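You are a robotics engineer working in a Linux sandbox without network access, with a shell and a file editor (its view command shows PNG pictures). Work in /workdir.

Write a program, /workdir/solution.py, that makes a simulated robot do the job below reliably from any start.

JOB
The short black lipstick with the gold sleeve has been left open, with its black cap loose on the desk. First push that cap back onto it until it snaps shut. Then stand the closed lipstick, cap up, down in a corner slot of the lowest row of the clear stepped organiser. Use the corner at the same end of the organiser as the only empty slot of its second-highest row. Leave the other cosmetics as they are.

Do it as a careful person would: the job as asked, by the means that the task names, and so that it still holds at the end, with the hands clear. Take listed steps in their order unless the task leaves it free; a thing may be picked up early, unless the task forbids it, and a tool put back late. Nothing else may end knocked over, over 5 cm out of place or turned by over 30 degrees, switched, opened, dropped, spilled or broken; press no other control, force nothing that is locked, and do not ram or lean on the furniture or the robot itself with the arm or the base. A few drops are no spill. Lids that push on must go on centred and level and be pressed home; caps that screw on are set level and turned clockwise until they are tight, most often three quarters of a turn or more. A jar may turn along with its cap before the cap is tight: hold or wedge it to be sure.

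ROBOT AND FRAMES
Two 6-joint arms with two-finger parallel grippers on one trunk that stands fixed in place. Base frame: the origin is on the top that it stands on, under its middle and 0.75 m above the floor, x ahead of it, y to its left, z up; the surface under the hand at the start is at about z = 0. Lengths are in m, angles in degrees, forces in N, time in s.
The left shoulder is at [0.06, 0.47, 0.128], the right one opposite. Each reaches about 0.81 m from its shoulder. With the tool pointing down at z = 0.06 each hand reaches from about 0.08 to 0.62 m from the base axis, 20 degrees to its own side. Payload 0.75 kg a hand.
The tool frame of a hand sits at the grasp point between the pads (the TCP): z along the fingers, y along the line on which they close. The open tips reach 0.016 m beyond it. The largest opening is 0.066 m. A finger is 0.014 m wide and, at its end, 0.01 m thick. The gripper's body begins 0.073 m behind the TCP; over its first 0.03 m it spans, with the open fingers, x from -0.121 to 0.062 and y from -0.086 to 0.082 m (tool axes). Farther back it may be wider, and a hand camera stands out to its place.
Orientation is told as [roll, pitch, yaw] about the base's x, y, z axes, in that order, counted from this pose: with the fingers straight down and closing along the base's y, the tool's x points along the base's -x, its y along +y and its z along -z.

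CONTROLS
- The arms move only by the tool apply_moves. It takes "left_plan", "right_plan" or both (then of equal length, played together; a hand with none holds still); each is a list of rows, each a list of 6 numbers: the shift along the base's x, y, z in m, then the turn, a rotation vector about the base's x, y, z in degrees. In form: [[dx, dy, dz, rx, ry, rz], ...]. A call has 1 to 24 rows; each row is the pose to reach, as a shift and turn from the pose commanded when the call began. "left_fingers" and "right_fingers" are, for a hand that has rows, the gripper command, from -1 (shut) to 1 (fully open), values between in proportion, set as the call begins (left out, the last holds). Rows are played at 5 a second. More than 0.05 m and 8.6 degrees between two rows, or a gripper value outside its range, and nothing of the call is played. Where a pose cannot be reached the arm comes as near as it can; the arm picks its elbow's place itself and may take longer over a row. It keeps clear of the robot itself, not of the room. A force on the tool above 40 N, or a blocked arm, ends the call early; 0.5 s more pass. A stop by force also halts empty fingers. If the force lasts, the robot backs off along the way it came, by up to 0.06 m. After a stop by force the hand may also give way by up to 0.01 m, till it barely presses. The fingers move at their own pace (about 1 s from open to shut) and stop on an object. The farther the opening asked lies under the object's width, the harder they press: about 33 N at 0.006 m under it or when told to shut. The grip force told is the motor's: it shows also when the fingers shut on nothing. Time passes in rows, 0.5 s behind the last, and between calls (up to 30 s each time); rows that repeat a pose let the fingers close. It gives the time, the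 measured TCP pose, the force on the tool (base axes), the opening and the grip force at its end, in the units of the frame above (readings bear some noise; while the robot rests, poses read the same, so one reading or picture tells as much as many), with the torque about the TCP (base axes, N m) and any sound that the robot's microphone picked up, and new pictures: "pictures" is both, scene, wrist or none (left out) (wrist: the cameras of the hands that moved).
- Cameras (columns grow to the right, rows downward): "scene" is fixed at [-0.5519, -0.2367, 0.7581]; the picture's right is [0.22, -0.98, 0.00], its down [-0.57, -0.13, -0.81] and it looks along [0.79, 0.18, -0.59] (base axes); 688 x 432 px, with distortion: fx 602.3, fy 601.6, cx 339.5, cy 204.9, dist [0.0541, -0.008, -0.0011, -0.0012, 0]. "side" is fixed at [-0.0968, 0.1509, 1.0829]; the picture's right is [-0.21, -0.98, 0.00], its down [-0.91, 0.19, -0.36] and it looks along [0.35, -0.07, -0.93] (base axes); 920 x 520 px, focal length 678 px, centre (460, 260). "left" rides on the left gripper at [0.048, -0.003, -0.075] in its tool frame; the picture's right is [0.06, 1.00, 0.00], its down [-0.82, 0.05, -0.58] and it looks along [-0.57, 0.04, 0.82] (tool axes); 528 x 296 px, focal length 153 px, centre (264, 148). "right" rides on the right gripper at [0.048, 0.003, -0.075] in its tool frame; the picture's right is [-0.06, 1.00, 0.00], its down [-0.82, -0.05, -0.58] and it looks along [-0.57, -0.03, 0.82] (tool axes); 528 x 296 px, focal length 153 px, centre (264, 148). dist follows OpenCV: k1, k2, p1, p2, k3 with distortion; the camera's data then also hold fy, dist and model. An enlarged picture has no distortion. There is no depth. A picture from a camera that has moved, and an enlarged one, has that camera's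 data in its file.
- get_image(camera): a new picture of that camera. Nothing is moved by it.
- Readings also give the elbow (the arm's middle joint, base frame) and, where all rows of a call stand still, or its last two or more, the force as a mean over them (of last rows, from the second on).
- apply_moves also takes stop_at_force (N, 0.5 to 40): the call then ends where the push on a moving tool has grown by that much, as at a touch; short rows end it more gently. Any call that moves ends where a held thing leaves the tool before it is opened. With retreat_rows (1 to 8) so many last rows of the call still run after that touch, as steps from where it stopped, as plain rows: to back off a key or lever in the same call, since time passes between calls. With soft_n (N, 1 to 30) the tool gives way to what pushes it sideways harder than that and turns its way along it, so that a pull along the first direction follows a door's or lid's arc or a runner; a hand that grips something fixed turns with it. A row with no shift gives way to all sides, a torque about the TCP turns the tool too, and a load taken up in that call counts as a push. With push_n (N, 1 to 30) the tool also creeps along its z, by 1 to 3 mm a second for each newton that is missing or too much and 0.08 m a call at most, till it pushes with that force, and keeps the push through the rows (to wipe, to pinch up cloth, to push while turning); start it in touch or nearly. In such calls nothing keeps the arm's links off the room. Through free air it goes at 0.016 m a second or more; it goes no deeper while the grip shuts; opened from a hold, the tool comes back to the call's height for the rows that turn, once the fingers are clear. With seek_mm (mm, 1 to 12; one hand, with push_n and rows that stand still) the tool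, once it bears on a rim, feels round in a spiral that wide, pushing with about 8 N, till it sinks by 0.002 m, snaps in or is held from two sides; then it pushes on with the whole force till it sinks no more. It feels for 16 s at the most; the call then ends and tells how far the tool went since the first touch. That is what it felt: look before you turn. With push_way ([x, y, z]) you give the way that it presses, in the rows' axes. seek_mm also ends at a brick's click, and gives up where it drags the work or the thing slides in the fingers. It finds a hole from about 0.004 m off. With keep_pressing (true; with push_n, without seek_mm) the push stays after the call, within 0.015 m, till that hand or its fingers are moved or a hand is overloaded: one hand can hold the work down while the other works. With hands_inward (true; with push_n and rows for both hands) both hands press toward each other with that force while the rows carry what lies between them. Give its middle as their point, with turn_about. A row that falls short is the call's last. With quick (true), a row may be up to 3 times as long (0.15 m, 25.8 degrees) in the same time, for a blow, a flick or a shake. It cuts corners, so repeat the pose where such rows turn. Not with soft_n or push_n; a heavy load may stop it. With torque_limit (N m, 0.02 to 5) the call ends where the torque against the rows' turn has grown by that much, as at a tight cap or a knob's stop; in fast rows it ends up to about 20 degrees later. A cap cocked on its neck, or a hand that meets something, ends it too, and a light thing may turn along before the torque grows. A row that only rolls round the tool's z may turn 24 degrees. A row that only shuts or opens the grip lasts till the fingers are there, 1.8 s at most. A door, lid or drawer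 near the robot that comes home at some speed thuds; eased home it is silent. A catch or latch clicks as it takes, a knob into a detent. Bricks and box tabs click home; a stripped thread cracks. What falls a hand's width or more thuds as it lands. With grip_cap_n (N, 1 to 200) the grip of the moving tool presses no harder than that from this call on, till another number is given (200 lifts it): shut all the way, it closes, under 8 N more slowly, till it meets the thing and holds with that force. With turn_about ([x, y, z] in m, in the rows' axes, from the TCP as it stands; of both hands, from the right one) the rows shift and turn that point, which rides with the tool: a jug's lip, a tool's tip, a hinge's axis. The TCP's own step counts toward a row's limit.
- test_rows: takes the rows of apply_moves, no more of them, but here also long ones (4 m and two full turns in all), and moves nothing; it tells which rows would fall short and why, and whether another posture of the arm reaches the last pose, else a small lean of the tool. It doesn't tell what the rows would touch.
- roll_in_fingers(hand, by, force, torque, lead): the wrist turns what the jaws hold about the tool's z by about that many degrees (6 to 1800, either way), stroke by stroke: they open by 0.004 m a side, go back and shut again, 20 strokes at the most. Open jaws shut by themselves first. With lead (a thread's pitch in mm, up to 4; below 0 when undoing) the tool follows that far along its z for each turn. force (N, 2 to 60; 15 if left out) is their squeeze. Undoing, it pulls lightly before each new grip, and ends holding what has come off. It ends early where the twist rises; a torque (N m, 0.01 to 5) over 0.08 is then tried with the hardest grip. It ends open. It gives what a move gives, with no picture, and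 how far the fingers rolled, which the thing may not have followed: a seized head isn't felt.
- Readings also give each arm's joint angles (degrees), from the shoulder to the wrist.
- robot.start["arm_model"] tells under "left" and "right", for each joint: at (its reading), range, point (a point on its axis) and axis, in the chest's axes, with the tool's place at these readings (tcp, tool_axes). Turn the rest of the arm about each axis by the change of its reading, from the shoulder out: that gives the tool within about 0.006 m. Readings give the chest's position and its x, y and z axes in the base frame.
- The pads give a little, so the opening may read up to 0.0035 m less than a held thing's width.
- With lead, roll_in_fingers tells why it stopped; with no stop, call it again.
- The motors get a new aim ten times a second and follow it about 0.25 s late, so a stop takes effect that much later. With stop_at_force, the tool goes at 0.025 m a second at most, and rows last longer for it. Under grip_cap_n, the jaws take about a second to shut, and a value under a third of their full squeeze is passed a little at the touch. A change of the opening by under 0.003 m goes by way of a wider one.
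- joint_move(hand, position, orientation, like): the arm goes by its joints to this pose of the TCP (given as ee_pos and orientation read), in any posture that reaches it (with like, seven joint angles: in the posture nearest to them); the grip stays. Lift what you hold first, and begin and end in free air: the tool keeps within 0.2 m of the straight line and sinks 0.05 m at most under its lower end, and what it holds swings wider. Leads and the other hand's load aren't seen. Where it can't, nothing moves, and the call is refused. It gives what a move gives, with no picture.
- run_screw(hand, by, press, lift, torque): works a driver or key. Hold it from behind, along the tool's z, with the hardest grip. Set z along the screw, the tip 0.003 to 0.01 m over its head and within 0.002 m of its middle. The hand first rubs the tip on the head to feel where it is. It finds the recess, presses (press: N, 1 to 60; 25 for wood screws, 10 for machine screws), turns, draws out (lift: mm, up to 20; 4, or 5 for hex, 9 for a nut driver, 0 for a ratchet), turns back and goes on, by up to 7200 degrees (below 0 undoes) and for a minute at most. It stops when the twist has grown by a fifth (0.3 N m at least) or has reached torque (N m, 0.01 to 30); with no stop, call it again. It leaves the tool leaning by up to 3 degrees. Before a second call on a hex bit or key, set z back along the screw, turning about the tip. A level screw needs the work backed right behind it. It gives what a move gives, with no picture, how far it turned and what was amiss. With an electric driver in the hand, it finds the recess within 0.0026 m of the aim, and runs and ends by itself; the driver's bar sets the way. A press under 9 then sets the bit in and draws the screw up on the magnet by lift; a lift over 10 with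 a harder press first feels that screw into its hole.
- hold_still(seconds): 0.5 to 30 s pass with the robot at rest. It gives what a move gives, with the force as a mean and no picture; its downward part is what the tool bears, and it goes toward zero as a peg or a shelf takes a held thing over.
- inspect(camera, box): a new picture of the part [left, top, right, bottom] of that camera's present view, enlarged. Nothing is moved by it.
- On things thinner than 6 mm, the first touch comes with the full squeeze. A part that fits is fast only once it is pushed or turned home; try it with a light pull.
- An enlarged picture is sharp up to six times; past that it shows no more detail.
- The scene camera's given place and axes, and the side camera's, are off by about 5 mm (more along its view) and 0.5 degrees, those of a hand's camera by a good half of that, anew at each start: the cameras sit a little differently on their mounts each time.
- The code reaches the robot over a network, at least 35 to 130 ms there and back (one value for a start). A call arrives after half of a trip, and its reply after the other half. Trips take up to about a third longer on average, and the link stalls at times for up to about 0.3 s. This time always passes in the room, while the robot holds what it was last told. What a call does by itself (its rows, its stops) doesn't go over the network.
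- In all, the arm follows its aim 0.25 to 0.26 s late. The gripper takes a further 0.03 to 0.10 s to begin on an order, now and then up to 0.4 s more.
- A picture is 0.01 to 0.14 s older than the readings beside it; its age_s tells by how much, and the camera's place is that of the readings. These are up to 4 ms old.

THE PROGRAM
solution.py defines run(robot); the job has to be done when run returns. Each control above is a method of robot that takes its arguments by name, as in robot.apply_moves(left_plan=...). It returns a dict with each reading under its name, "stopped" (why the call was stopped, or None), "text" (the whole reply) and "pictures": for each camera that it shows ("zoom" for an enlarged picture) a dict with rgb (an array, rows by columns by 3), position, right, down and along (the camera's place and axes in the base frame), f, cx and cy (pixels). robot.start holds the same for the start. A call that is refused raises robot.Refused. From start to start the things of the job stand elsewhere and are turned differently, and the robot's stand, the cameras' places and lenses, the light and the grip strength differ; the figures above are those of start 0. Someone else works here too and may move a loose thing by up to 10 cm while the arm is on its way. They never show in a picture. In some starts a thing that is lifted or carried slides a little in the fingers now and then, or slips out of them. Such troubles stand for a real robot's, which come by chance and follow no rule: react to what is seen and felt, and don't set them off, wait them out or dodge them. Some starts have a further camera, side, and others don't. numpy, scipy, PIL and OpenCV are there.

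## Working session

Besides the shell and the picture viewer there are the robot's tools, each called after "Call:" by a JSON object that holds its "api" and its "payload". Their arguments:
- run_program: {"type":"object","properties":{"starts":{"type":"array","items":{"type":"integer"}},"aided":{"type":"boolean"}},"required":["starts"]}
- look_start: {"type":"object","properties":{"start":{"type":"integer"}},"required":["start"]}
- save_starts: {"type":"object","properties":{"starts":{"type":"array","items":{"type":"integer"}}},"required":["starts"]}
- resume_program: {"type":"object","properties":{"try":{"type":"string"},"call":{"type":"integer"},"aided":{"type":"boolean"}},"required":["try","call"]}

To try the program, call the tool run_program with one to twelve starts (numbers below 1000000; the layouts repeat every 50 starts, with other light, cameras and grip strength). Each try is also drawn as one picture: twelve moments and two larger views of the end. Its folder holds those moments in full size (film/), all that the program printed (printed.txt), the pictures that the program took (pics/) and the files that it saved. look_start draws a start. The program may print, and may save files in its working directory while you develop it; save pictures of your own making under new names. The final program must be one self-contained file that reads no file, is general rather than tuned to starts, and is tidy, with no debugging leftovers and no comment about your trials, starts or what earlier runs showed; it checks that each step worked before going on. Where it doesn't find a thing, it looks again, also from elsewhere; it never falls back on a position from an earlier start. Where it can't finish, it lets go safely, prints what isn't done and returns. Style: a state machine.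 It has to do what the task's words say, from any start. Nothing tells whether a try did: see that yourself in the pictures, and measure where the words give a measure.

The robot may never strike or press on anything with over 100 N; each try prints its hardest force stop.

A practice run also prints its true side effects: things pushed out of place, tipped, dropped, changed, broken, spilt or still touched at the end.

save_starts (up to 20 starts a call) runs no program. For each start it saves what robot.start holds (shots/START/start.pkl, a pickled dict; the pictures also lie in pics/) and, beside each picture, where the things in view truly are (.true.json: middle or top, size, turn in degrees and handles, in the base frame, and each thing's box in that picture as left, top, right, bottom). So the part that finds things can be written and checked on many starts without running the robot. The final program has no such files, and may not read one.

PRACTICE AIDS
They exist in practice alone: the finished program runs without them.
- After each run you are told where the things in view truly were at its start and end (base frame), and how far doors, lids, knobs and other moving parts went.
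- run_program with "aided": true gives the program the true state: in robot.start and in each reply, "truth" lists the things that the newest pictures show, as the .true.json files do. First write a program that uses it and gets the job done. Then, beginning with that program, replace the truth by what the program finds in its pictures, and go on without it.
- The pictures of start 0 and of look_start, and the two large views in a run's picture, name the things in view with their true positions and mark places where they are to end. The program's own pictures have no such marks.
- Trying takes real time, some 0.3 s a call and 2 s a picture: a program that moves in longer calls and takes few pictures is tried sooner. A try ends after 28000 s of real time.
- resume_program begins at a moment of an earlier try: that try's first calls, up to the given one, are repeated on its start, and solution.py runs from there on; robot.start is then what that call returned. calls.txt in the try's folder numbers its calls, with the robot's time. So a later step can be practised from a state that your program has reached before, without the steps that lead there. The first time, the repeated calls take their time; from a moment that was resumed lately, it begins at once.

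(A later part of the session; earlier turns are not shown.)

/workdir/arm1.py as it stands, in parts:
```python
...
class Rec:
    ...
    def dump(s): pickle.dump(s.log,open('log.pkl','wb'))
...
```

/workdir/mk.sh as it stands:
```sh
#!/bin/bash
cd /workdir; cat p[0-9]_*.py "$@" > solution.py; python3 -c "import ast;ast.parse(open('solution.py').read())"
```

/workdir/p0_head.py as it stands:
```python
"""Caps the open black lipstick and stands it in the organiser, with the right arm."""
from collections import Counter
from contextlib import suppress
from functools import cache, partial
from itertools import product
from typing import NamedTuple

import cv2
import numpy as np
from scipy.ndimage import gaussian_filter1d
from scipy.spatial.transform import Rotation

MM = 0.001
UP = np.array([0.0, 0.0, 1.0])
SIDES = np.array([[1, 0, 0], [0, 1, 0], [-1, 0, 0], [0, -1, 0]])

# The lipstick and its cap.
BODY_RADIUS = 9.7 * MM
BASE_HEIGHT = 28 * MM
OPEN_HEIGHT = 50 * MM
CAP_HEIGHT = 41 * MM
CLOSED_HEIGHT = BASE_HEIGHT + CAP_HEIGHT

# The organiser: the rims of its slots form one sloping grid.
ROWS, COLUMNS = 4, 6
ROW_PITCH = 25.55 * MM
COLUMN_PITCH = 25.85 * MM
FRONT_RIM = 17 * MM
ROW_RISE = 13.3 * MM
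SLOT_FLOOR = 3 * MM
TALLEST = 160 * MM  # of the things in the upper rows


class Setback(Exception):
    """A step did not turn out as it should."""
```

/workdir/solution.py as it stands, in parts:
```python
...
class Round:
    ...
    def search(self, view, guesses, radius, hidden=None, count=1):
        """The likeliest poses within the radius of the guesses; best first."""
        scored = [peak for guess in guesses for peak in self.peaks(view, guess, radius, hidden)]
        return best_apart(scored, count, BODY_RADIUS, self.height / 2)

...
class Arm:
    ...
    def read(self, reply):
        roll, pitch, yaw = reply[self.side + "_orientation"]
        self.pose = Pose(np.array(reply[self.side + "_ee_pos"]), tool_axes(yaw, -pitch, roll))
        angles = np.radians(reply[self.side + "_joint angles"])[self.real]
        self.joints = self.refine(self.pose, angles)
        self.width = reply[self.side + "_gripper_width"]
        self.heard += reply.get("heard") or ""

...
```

```bash
cd /workdir && cat p6_job.py
```

```text
# ---------------------------------------------------------------- the job

HOOK_TILT = 20.0
DESK = np.array([0.2, -0.15, 0.0])  # the middle of the desk in the right hand's reach
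REST = Pose(np.array([0.3, -0.42, 0.25]), tool_axes(0))
VANTAGES = [Pose(np.array(place), tool_axes(yaw, -10))
            for place, yaw in (([0.24, -0.18, 0.22], 0), ([0.08, -0.2, 0.2], 0),
                               ([0.14, -0.24, 0.2], 75), ([0.18, -0.12, 0.2], -60))]


class Job:
    """A state machine: each state takes one step, checks it and returns the next state."""

    MOST_STEPS = 100
    MOST_RETRIES = 4  # after setbacks of one kind

    def __init__(self, robot):
        self.robot, self.hand = robot, Hand(robot, "right")
        self.cameras = [name for name in ("scene", "side") if name in robot.start["pictures"]]
        self.setbacks = Counter()
        self.organiser = self.column = None
        self.model = self.lipstick = self.yaw = self.upright = self.drift = None

    @property
    def snapped(self):
        return self.hand.heard.rfind("snap") > self.hand.heard.rfind("pop")

    def run(self):
        state = self.make_way
        for _ in range(self.MOST_STEPS):
            try:
                state = state()
            except (Setback, self.robot.Refused) as setback:
                print(f"{state.__name__}: {setback}")
                self.setbacks[str(setback)] += 1
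                if self.setbacks[str(setback)] > self.MOST_RETRIES:
                    break
                state = self.recover
            if state is None:
                return
        self.give_up()

    # Looking around.

    def views(self):
        """Wide pictures, each with the means to enlarge it: first from here, then from elsewhere.

        When a setback repeats, the round begins farther on, in case one view has misled.
        """
        hand, places = self.hand, [None, REST, *VANTAGES]
        first = max(self.setbacks.values(), default=1) - 1
        for place in places[first:] + places[:first]:
            if place:
                hand.travel(place, 0.2)
            for name in self.cameras if place is None or place is REST else ():
                view = View(self.robot.get_image(camera=name)["pictures"][name])
                yield view, partial(enlarge, self.robot, name, view)
            yield hand.look(), hand.zoom

    def survey(self, rough):
        """Close pictures of the whole organiser from above its front, each with its pose."""
        hand = self.hand
        for x, y in ((-0.02, 0), (0.01, 0), (-0.04, 0.03)):
            place = rough.world(np.array([x, y, 0.2]))
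            hand.travel(Pose(place, tool_axes(rough.heading, LEAN)), 0.2)
            view = hand.zoom(rough.world(rim_points([-1, ROWS], [0, COLUMNS])), 35 * MM)
            organiser = find_organiser(view, rough, 50 * MM, hand.cover(view))
            if organiser:
                yield view, organiser

    def candidates(self, view, model, lying):
        """A few likely poses in a wide picture, short of the tall things."""
        poses = model.search(view, model.attitudes(Pose(DESK))[lying], 0.3, count=8)
        return [pose for pose in poses if not among_tall_things(self.organiser, pose.p)][:4]

    def find(self, *models):
        """The first of these things that is seen, as (model, pose). After a setback it may lie."""
        for view, zoom in self.views():
            for lying, model in product((False, True) if self.setbacks else (False,), models):
                for guess in self.candidates(view, model, lying):
                    close = zoom([guess.p, guess.at(model.height)], 20 * MM)
                    for place in model.search(close, model.attitudes(guess)[lying], 8 * MM):
                        if fit(close, model, place, slack=3 * MM, tilt=3)[1] > 0.8:
                            return model, place
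        raise Setback(f"the {models[0].name} is nowhere to be seen")

    def bare_spots(self):
        """Places and yaws to set the load down where the desk is bare; last, where it came from."""
        hand = self.hand
        waist = across(hand.joint_points[0])
        spots = sorted((waist + radius * rotation(np.radians(bearing) * UP)[:, 0]
                        for radius in (0.25, 0.28) for bearing in range(60, 101, 8)),
                       key=lambda spot: norm(spot - hand.pose.p))
        patch = np.array(list(product(range(-64, 65, 2), range(-64, 65, 2), [0]))) * MM
        for view, _ in self.views():
            detail = np.abs(blurred(shade(view.grey), 1.5) - blurred(shade(view.grey), 4))
            taken = np.float32((detail > 0.06) | (view.grey < 0.7 * np.median(view.grey)))
            for room, spot in product((65 * MM, 45 * MM), spots):
                around = spot + patch[norm(patch) < room]
                for yaw in hand.yaws(spot, widest=90):
                    pixels = view.project(np.vstack([around, footprint(hand.resting(spot, yaw))]))
                    if view.shows(pixels).all() and sample(taken, pixels).max() < 0.5:
                        yield spot, yaw
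        yield from product([hand.origin], hand.yaws(hand.origin))

    def capping_yaw(self, place):
        """A yaw at which the hand has room to put the cap on a lipstick at that place, or None."""
        hand = self.hand
        held = hand.held if hand.load is CAP else usual_hold(CAP)
        steps = ((0.1, 0), (OPEN_HEIGHT + 15 * MM, HOOK_TILT), (OPEN_HEIGHT, HOOK_TILT),
                 (BASE_HEIGHT, 0))
        for yaw in hand.yaws(place, widest=90):
            poses = [holding(held, place + z * UP, yaw, UP, tilt) for z, tilt in steps]
            if (not among_tall_things(self.organiser, poses[-1].world(HAND_BODY))
                    and hand.can_reach(poses, 18 * MM)):
                return yaw
        return None

    # States: getting ready.

    def make_way(self):
        """Takes the left hand off the working side."""
        left = Arm(self.robot, "left")
        if left.pose.p[1] < 0.3:
            left.travel(Pose(REST.p * [1, -1, 1], REST.R), 0.19)
        self.hand.reset_command()
        return self.choose_slot

    def choose_slot(self):
        """Finds the organiser and reads from its second-highest row which corner is meant."""
        for view, _ in self.views():
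            rough = glimpse_organiser(view, DESK + [0.1, 0, 0])
            for close, organiser in self.survey(rough) if rough else ():
                if self.column is None:
                    self.column = corner_column(close, organiser)
                if self.column is not None:
                    self.organiser = organiser
                    return self.take_stock
        raise Setback("the organiser's empty slot cannot be made out")

    def take_stock(self):
        """Decides from what is in the hand and on the desk what has to be done next."""
        hand = self.hand
        if self.organiser is None:
            return self.choose_slot
        if hand.load is OPEN or hand.load and not hand.holds_well:
            return self.set_down
        if hand.load is CLOSED:
            return self.carry
        models = (CLOSED, OPEN) if self.snapped else (OPEN, CLOSED)
        self.model, self.lipstick = self.find(OPEN) if hand.load else self.find(*models)
        if self.model is OPEN and self.lipstick.stands:
            self.yaw = self.capping_yaw(self.lipstick.p)
            if self.yaw is not None:
                return self.bring_cap if hand.load else self.take_cap
        return self.set_down if hand.load else self.take_lipstick

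    def take_lipstick(self):
        """Grips the lipstick: to go on if it stands capped, else to stand it in a good place."""
        hand = self.hand
        cap = self.find(CAP)[1] if self.model is OPEN else None
        hand.grip(self.model, self.lipstick, self.organiser, cap)
        if hand.load is CLOSED and hand.holds_well:
            return self.press
        hand.rise(30 * MM)
        hand.measure_load()
        return self.set_down

    def set_down(self):
        """Sets the held thing down on a bare part of the desk."""
        hand = self.hand
        for spot, yaw in self.bare_spots():
            if hand.can_reach([hand.resting(spot + z * UP, yaw) for z in (0.08, 0)], 18 * MM):
                break
        else:
            raise Setback("there is no room on the desk")
        hand.travel(hand.resting(spot + 25 * MM * UP, yaw), 0.08 + hand.load.grip)
        with suppress(Setback):
            hand.measure_load()
        if hand.load:
            hand.move(hand.resting(spot + 12 * MM * UP, yaw), step=0.008, free=False)
            hand.push(-UP, 3, 12)
            hand.release()
            hand.rise(80 * MM)
        return self.take_stock

    # States: capping.

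    def take_cap(self):
        """Grips the cap, lifts it and sees how it sits in the fingers."""
        hand = self.hand
        hand.grip(CAP, self.find(CAP)[1], self.organiser, self.lipstick)
        hand.rise(80 * MM)
        hand.measure_load()
        if self.setbacks:
            hand.check_way_up()
        return self.take_stock

    def bring_cap(self):
        """Brings the cap over the lipstick and tilts it; notes how that shifts the readings."""
        hand = self.hand
        hand.travel(look_pose(self.lipstick.at(OPEN_HEIGHT / 2), self.yaw), TRAVEL_HEIGHT)
        hand.measure_load()
        self.lipstick = hand.spot(OPEN, self.lipstick, 45 * MM)
        for x, tilt in ((0, 0), (4, HOOK_TILT)):
            before = self.lipstick
            self.put_cap(self.mouth(), x, 16, tilt, step=10 * MM)
            self.lipstick = hand.spot(OPEN, self.lipstick, 12 * MM)
        self.drift = (self.lipstick.p - before.p) / HOOK_TILT
        return self.hook

    def mouth(self):
        """The frame at the top of the sleeve, with x toward the hand's camera."""
        up = self.lipstick.axis
        facing = unit(across(tool_axes(self.yaw)[:, 0], up))
        return Pose(self.lipstick.at(OPEN_HEIGHT), np.c_[facing, np.cross(up, facing), up])

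    def put_cap(self, mouth, x, z, tilt, **options):
        """Moves the cap's opening to x and z, in mm in that frame."""
        foot = mouth.world(np.array([x, 0, z]) * MM)
        self.hand.move(holding(self.hand.held, foot, self.yaw, mouth.axis, tilt), **options)

    def cap_offset(self):
        """Where the cap's opening is, in mm from the top of the sleeve, by one picture of both."""
        hand = self.hand
        view = hand.zoom([self.lipstick.p, hand.thing.at(10 * MM)], 12 * MM)
        hand.follow_load(view)
        (foot, axes), sideways = self.lipstick, self.mouth().R[:, 1]
        leaning = [Pose(foot, rotation(np.radians(by) * sideways) @ axes) for by in (0, -4, 4)]
        self.lipstick, share = best_fit(view, OPEN, leaning, hand.cover(view))
        if share < 0.6:
            raise Setback("the lipstick has moved")
        return self.mouth().local(hand.held.out_of(hand.pose_in(view)).p) / MM

    def hook(self):
        """Lowers the tilted cap's low lip in front of the sleeve and draws it back against it."""
        hand = self.hand
        self.put_cap(self.mouth(), 4.5, 4.5, HOOK_TILT, step=4 * MM)
        for _ in range(14):
            miss = [4, 0, 0.7] - self.cap_offset()
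            if (np.abs(miss) < [1.5, 0.6, 0.8]).all():
                break
            miss[2] += 1.5 * (abs(miss[1]) > 1.2)
            hand.nudge(hand.thing.p, self.mouth().R @ miss * MM)
        else:
            raise Setback("the cap would not line up with the sleeve")
        self.upright = self.mouth().R
        hand.nudge(hand.thing.p, self.upright[:, 0] * (miss[0] - 6.5) * MM, free=False)
        if self.cap_offset()[0] < -1.2:
            raise Setback("the cap's lip passed over the sleeve")
        return self.slide_on

    def slide_on(self):
        """Rights the cap about its hooked lip and slides it down the sleeve."""
        depth, last_tilt = 0, HOOK_TILT
        for x, farther, tilt in ((-2.5, 1.3, 20), (-2, 1.5, 13), (-1, 2.2, 6), *[(0, 4, 0)] * 5):
            foot = self.lipstick.p + (tilt - last_tilt) * self.drift
            mouth = Pose(foot + OPEN_HEIGHT * self.upright[:, 2], self.upright)
            self.put_cap(mouth, x, -depth - farther, tilt, step=2 * MM, free=False)
            offset = self.cap_offset()
            if norm(offset[:2]) > 2.5 or offset[0] < -1.2 or last_tilt == 0 and offset[2] > -0.5:
                break
            depth, last_tilt = max(-offset[2], 0.7), tilt
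            if depth > 8:
                self.put_cap(self.mouth(), 0, -20, 0, step=2 * MM, free=False)
                return self.press
        raise Setback("the cap did not go over the sleeve")

    def press(self):
        """Presses the cap home, then lifts by it: the lipstick has to come along, fully shut."""
        hand = self.hand
        for force in (12, 20, 28):
            hand.push(-hand.thing.axis, force, 10)
            if self.snapped:
                break
        hand.rise(45 * MM)
        hand.measure_load(CLOSED)
        return self.take_stock

    # States: putting it away.

    def slot(self):
        """The frame on the floor of the chosen slot."""
        x, y, _ = rim_points(0.5, self.column + 0.5)[0]
        return Pose(self.organiser.world(np.array([x, y, SLOT_FLOOR])), self.organiser.R)

    def over_slot(self, height):
        """The tool's pose with the lipstick over the slot, turned away from the tall things."""
        slot = self.slot()
        yaw = slot.heading + (20 if self.column else -20)
        return holding(self.hand.held, slot.at(height), yaw, slot.axis)

    def before_slot(self, height):
        """The same, moved back and aside until the camera sees past the grid's front and end."""
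        inward = self.organiser.R[:, 1] * (-1 if self.column else 1)
        pose = self.over_slot(height).shifted(COLUMN_PITCH * inward)
        past_front = self.organiser.world(rim_points(-0.5, self.column + 0.5)[0])
        lacking = max(pose.local(past_front)[0] - self.hand.mount.p[0], 0)
        back = across(pose.R[:, 0])
        return pose.shifted(lacking / (back @ back) * back)

    def carry(self):
        """Carries the closed lipstick to above the slot, held so that it arrives upright below.

        Each longer move shifts what the arm reads, so the organiser is found anew after it.
        """
        hand = self.hand
        for height in (125 * MM, 65 * MM):
            pose = self.before_slot(height)
            hand.travel(pose, pose.p[2])
            hand.measure_load()
            view = hand.zoom(self.organiser.world(rim_points([-1, 2], [0, COLUMNS])), 30 * MM)
            self.organiser = find_organiser(view, self.organiser, 30 * MM, hand.cover(view))
            if self.organiser is None:
                raise Setback("the organiser is not where it was")
        slot, low = self.slot(), hand.solve(self.over_slot(8 * MM))
        hand.move(hand.nudged(low, slot.at(8 * MM), 35 * MM * slot.axis), step=5 * MM)
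        return self.lower

    def slot_offset(self):
        """Where the lipstick's foot is from the slot's floor, by one picture of both."""
        hand, known = self.hand, self.organiser
        columns = self.column + np.array([0.5, -2.5 if self.column else 3.5])
        view = hand.zoom(known.world(rim_points([0, 2], columns)), 18 * MM)
        hand.follow_load(view)
        near = [known, *(known.shifted(known.R @ side * 5 * MM) for side in SIDES)]
        organiser, share = best_fit(view, LOW_RIMS, near, hand.cover(view), tilt=3)
        if share < 0.7:
            raise Setback("the slot is lost from sight")
        self.organiser = organiser
        return self.slot().local(hand.held.out_of(hand.pose_in(view)).p)

    def lower(self):
        """Lowers the lipstick into the slot, centring it on the way, and sets it on the floor."""
        hand, aimed_at = self.hand, np.inf
        for _ in range(14):
            offset = self.slot_offset()
            height, aside = offset[2], norm(offset[:2])
            if height > max(aimed_at + 7 * MM, 8 * MM):
                break
            landed = height < 1.5 * MM or aimed_at + 1.5 * MM < height < 5 * MM
            if landed and aside < 3.5 * MM:
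                return self.let_go
            centred = aside < (1.3 if height > 25 * MM else 2 if height > 8 * MM else 3.5) * MM
            down = min(height + 0.5 * MM, 13 * MM) if centred else 0
            aimed_at = height - down
            step = -self.organiser.R @ np.r_[0.8 * offset[:2], down]
            hand.nudge(hand.thing.p, step, free=height > 35 * MM)
        raise Setback("the lipstick would not go down into the slot")

    def let_go(self):
        """Lets go, draws back and sees, with the whole grid in view, that it is in its slot."""
        self.hand.release()
        self.hand.rise(45 * MM)
        for view, self.organiser in self.survey(self.organiser):
            slot = self.slot()
            lipstick, share = fit(view, CLOSED, slot, slack=4 * MM)
            off = norm(across(lipstick.p - slot.p, unit(slot.p - view.eye)))
            if share > 0.5 and off < 6 * MM:
                return self.finish
        raise Setback("the lipstick does not stand in the slot")

    def finish(self):
        print("Done: the lipstick is capped and stands in the corner slot.")
        with suppress(Setback, self.robot.Refused):
            self.hand.travel(REST, 0.2)

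    # States: when something went wrong.

    def recover(self):
        """Draws back and checks what the hand still holds."""
        hand = self.hand
        if hand.pose.p[2] < 0.11:
            hand.rise(50 * MM)
        hand.reset_command()
        if hand.load is None:
            return self.take_stock
        for model in (CLOSED, CAP) if hand.load is CAP else (hand.load,):
            with suppress(Setback):
                hand.measure_load(model)
                return self.take_stock
            if hand.load is None:
                return self.take_stock
        return self.set_down

    def give_up(self):
        """Puts down what the hand holds and takes the hand away."""
        how_far = "capped, but not" if self.snapped else "neither capped nor"
        print(f"Not done: the lipstick is {how_far} in its slot.")
        for _ in range(3):
            with suppress(Setback, self.robot.Refused):
                self.hand.rise(30 * MM)
                if self.hand.load:
                    self.set_down()
                self.hand.travel(REST, 0.2)
                return


def run(robot):
    Job(robot).run()
```

```bash
cd /workdir && ./mk.sh && python3 - <<'E'
import ast,re,collections
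s=open('solution.py').read()
t=ast.parse(s)
print(len(s.splitlines()),'lines; longest',max(map(len,s.splitlines())))
defs=set()
for n in ast.walk(t):
    if isinstance(n,(ast.FunctionDef,ast.ClassDef)): defs.add(n.name)
    if isinstance(n,ast.Name) and isinstance(n.ctx,ast.Store): defs.add(n.id)
    if isinstance(n,ast.Attribute) and isinstance(n.ctx,ast.Store): defs.add(n.attr)
    if isinstance(n,ast.alias): defs.add(n.asname or n.name)
    if isinstance(n,ast.arg): defs.add(n.arg)
uses=collections.Counter()
for n in ast.walk(t):
    if isinstance(n,ast.Name) and isinstance(n.ctx,ast.Load): uses[n.id]+=1
    if isinstance(n,ast.Attribute) and isinstance(n.ctx,ast.Load): uses[n.attr]+=1
print('unused',[d for d in defs if not uses[d]])
print([l for l in s.splitlines() if re.search(r'open\(|truth|pickle|runs/|start \d|trial|debug|TODO|print\(',l)])
E
grep -n -B1 -A3 '^# -----' solution.py | head -70; grep -n -B4 '^LEAN' solution.py; cat st.py
```

```text
1402 lines; longest 100
unused ['_', '__init__']
['def footprint(tool):', '                if beside or (norm(footprint(way[-1]) - neighbour.p) < 25 * MM).any():', '                print(f"{state.__name__}: {setback}")', '                    pixels = view.project(np.vstack([around, footprint(hand.resting(spot, yaw))]))', '        print("Done: the lipstick is capped and stands in the corner slot.")', '        print(f"Not done: the lipstick is {how_far} in its slot.")']
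37-
38:# ---------------------------------------------------------------- geometry
39-
40-def norm(v):
41-    return np.linalg.norm(v, axis=-1)
--
126-
127:# ---------------------------------------------------------------- pictures
128-
129-FLARE = 12  # added to brightness wherever ratios are taken, so that grain in the dark counts little
130-
--
252-
253:# ---------------------------------------------------------------- the cap and the lipstick
254-
255-DARK, BRIGHT, GOLD = (1, 0), (-1, 0), (0, -1)  # how grey and gold change outward over an edge
256-FOOT, SIDE, TOP = -1, 0, 1
--
384-
385:# ---------------------------------------------------------------- the organiser
386-
387-def rim_points(rows, columns):
388-    """Points on the plane of the rims, in the organiser's frame, by row and column lines.
--
563-
564:# ---------------------------------------------------------------- the arms
565-
566-class Arm:
567-    """One arm. Its commands lead each joint by that joint's sag and friction."""
--
1002-
1003:# ---------------------------------------------------------------- the job
1004-
1005-HOOK_TILT = 20.0
1006-DESK = np.array([0.2, -0.15, 0.0])  # the middle of the desk in the right hand's reach
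774-        return Pose(view.eye - axes @ self.mount.p, axes)
775-
776-
777-
778:LEAN = 15.0           # of the tool against the axis of the thing that it grips
import sys,glob,re
for d in sorted(sum([glob.glob(f'runs/{a}_start*') for a in sys.argv[1:]],[])):
    T=open(d+'/notes.txt').read()
    sp=re.findall(r' spot -> .* (\w)\w+=([\d.]+)\n',T)
    held=re.findall(r'(grip|measure_load) -> None held P\[(.*?)\] ax\[(.*?)\]',T)
    hs=' '.join(('G' if k=='grip' else '')+'%.0f/%.0f'%(float(p.split()[2]),-float(a.split()[0])) for k,p,a in held)
    off=re.findall(r'slot_offset -> \[(.*?)\]',T)
    print(d[5:].ljust(13),T.split('\n')[-2][:22],'| spots',' '.join(a+b[1:] for a,b in sp),'|',hs,'| cap',T.count('cap_offset'),'slot',len(off),off[-1:] )
    for l in T.split('\n'):
        if re.search('FORCED|SETBACK|STOPPED|REFUSED|Error|set_down ->|HEARD (?!snap)',l): print('     ',l[:150])
```

```bash
cd /workdir && python3 - <<'E'
import re
names=['p0_head.py','p1_geo.py','p2_round.py','p3_org.py','p4_arm.py','p5_hand.py','p6_job.py']
for i,n in enumerate(names):
    s=open(n).read().strip('\n')+'\n'
    if n=='p5_hand.py' and not s.startswith('# ---'):
        s='# ---------------------------------------------------------------- the working hand\n\n'+s
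    if i: s='\n\n'+s
    open(n,'w').write(s)
E
./mk.sh && python3 -c "
import ast
a=ast.dump(ast.parse(open('solution.py').read()))
import glob
b=ast.dump(ast.parse(''.join(open(f).read() for f in sorted(glob.glob('keep5/p[0-9]_*.py')))))
print('same code as keep5:',a==b)" && grep -n -B3 '^# -----' solution.py | head -40; cp p[0-9]_*.py keep5/; cp solution.py keep5/solution.py
```

```text
same code as keep5: True
35-    """A step did not turn out as it should."""
36-
37-
38:# ---------------------------------------------------------------- geometry
--
124-        return enters < np.minimum((-b + root) / a, np.maximum(*ends))
125-
126-
127:# ---------------------------------------------------------------- pictures
--
250-    return chosen
251-
252-
253:# ---------------------------------------------------------------- the cap and the lipstick
--
383-                (SIDE, 9.7, (30, 67), 0, DARK), (TOP, 8.45, 67.7, 1.25, DARK)])
384-
385-
386:# ---------------------------------------------------------------- the organiser
--
562-    return 0 if np.argmin(tints) < COLUMNS / 2 else COLUMNS - 1
563-
564-
565:# ---------------------------------------------------------------- the arms
--
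775-        return Pose(view.eye - axes @ self.mount.p, axes)
776-
777-
778:# ---------------------------------------------------------------- the working hand
--
1002-        self.reset_command()
1003-
1004-
1005:# ---------------------------------------------------------------- the job
```

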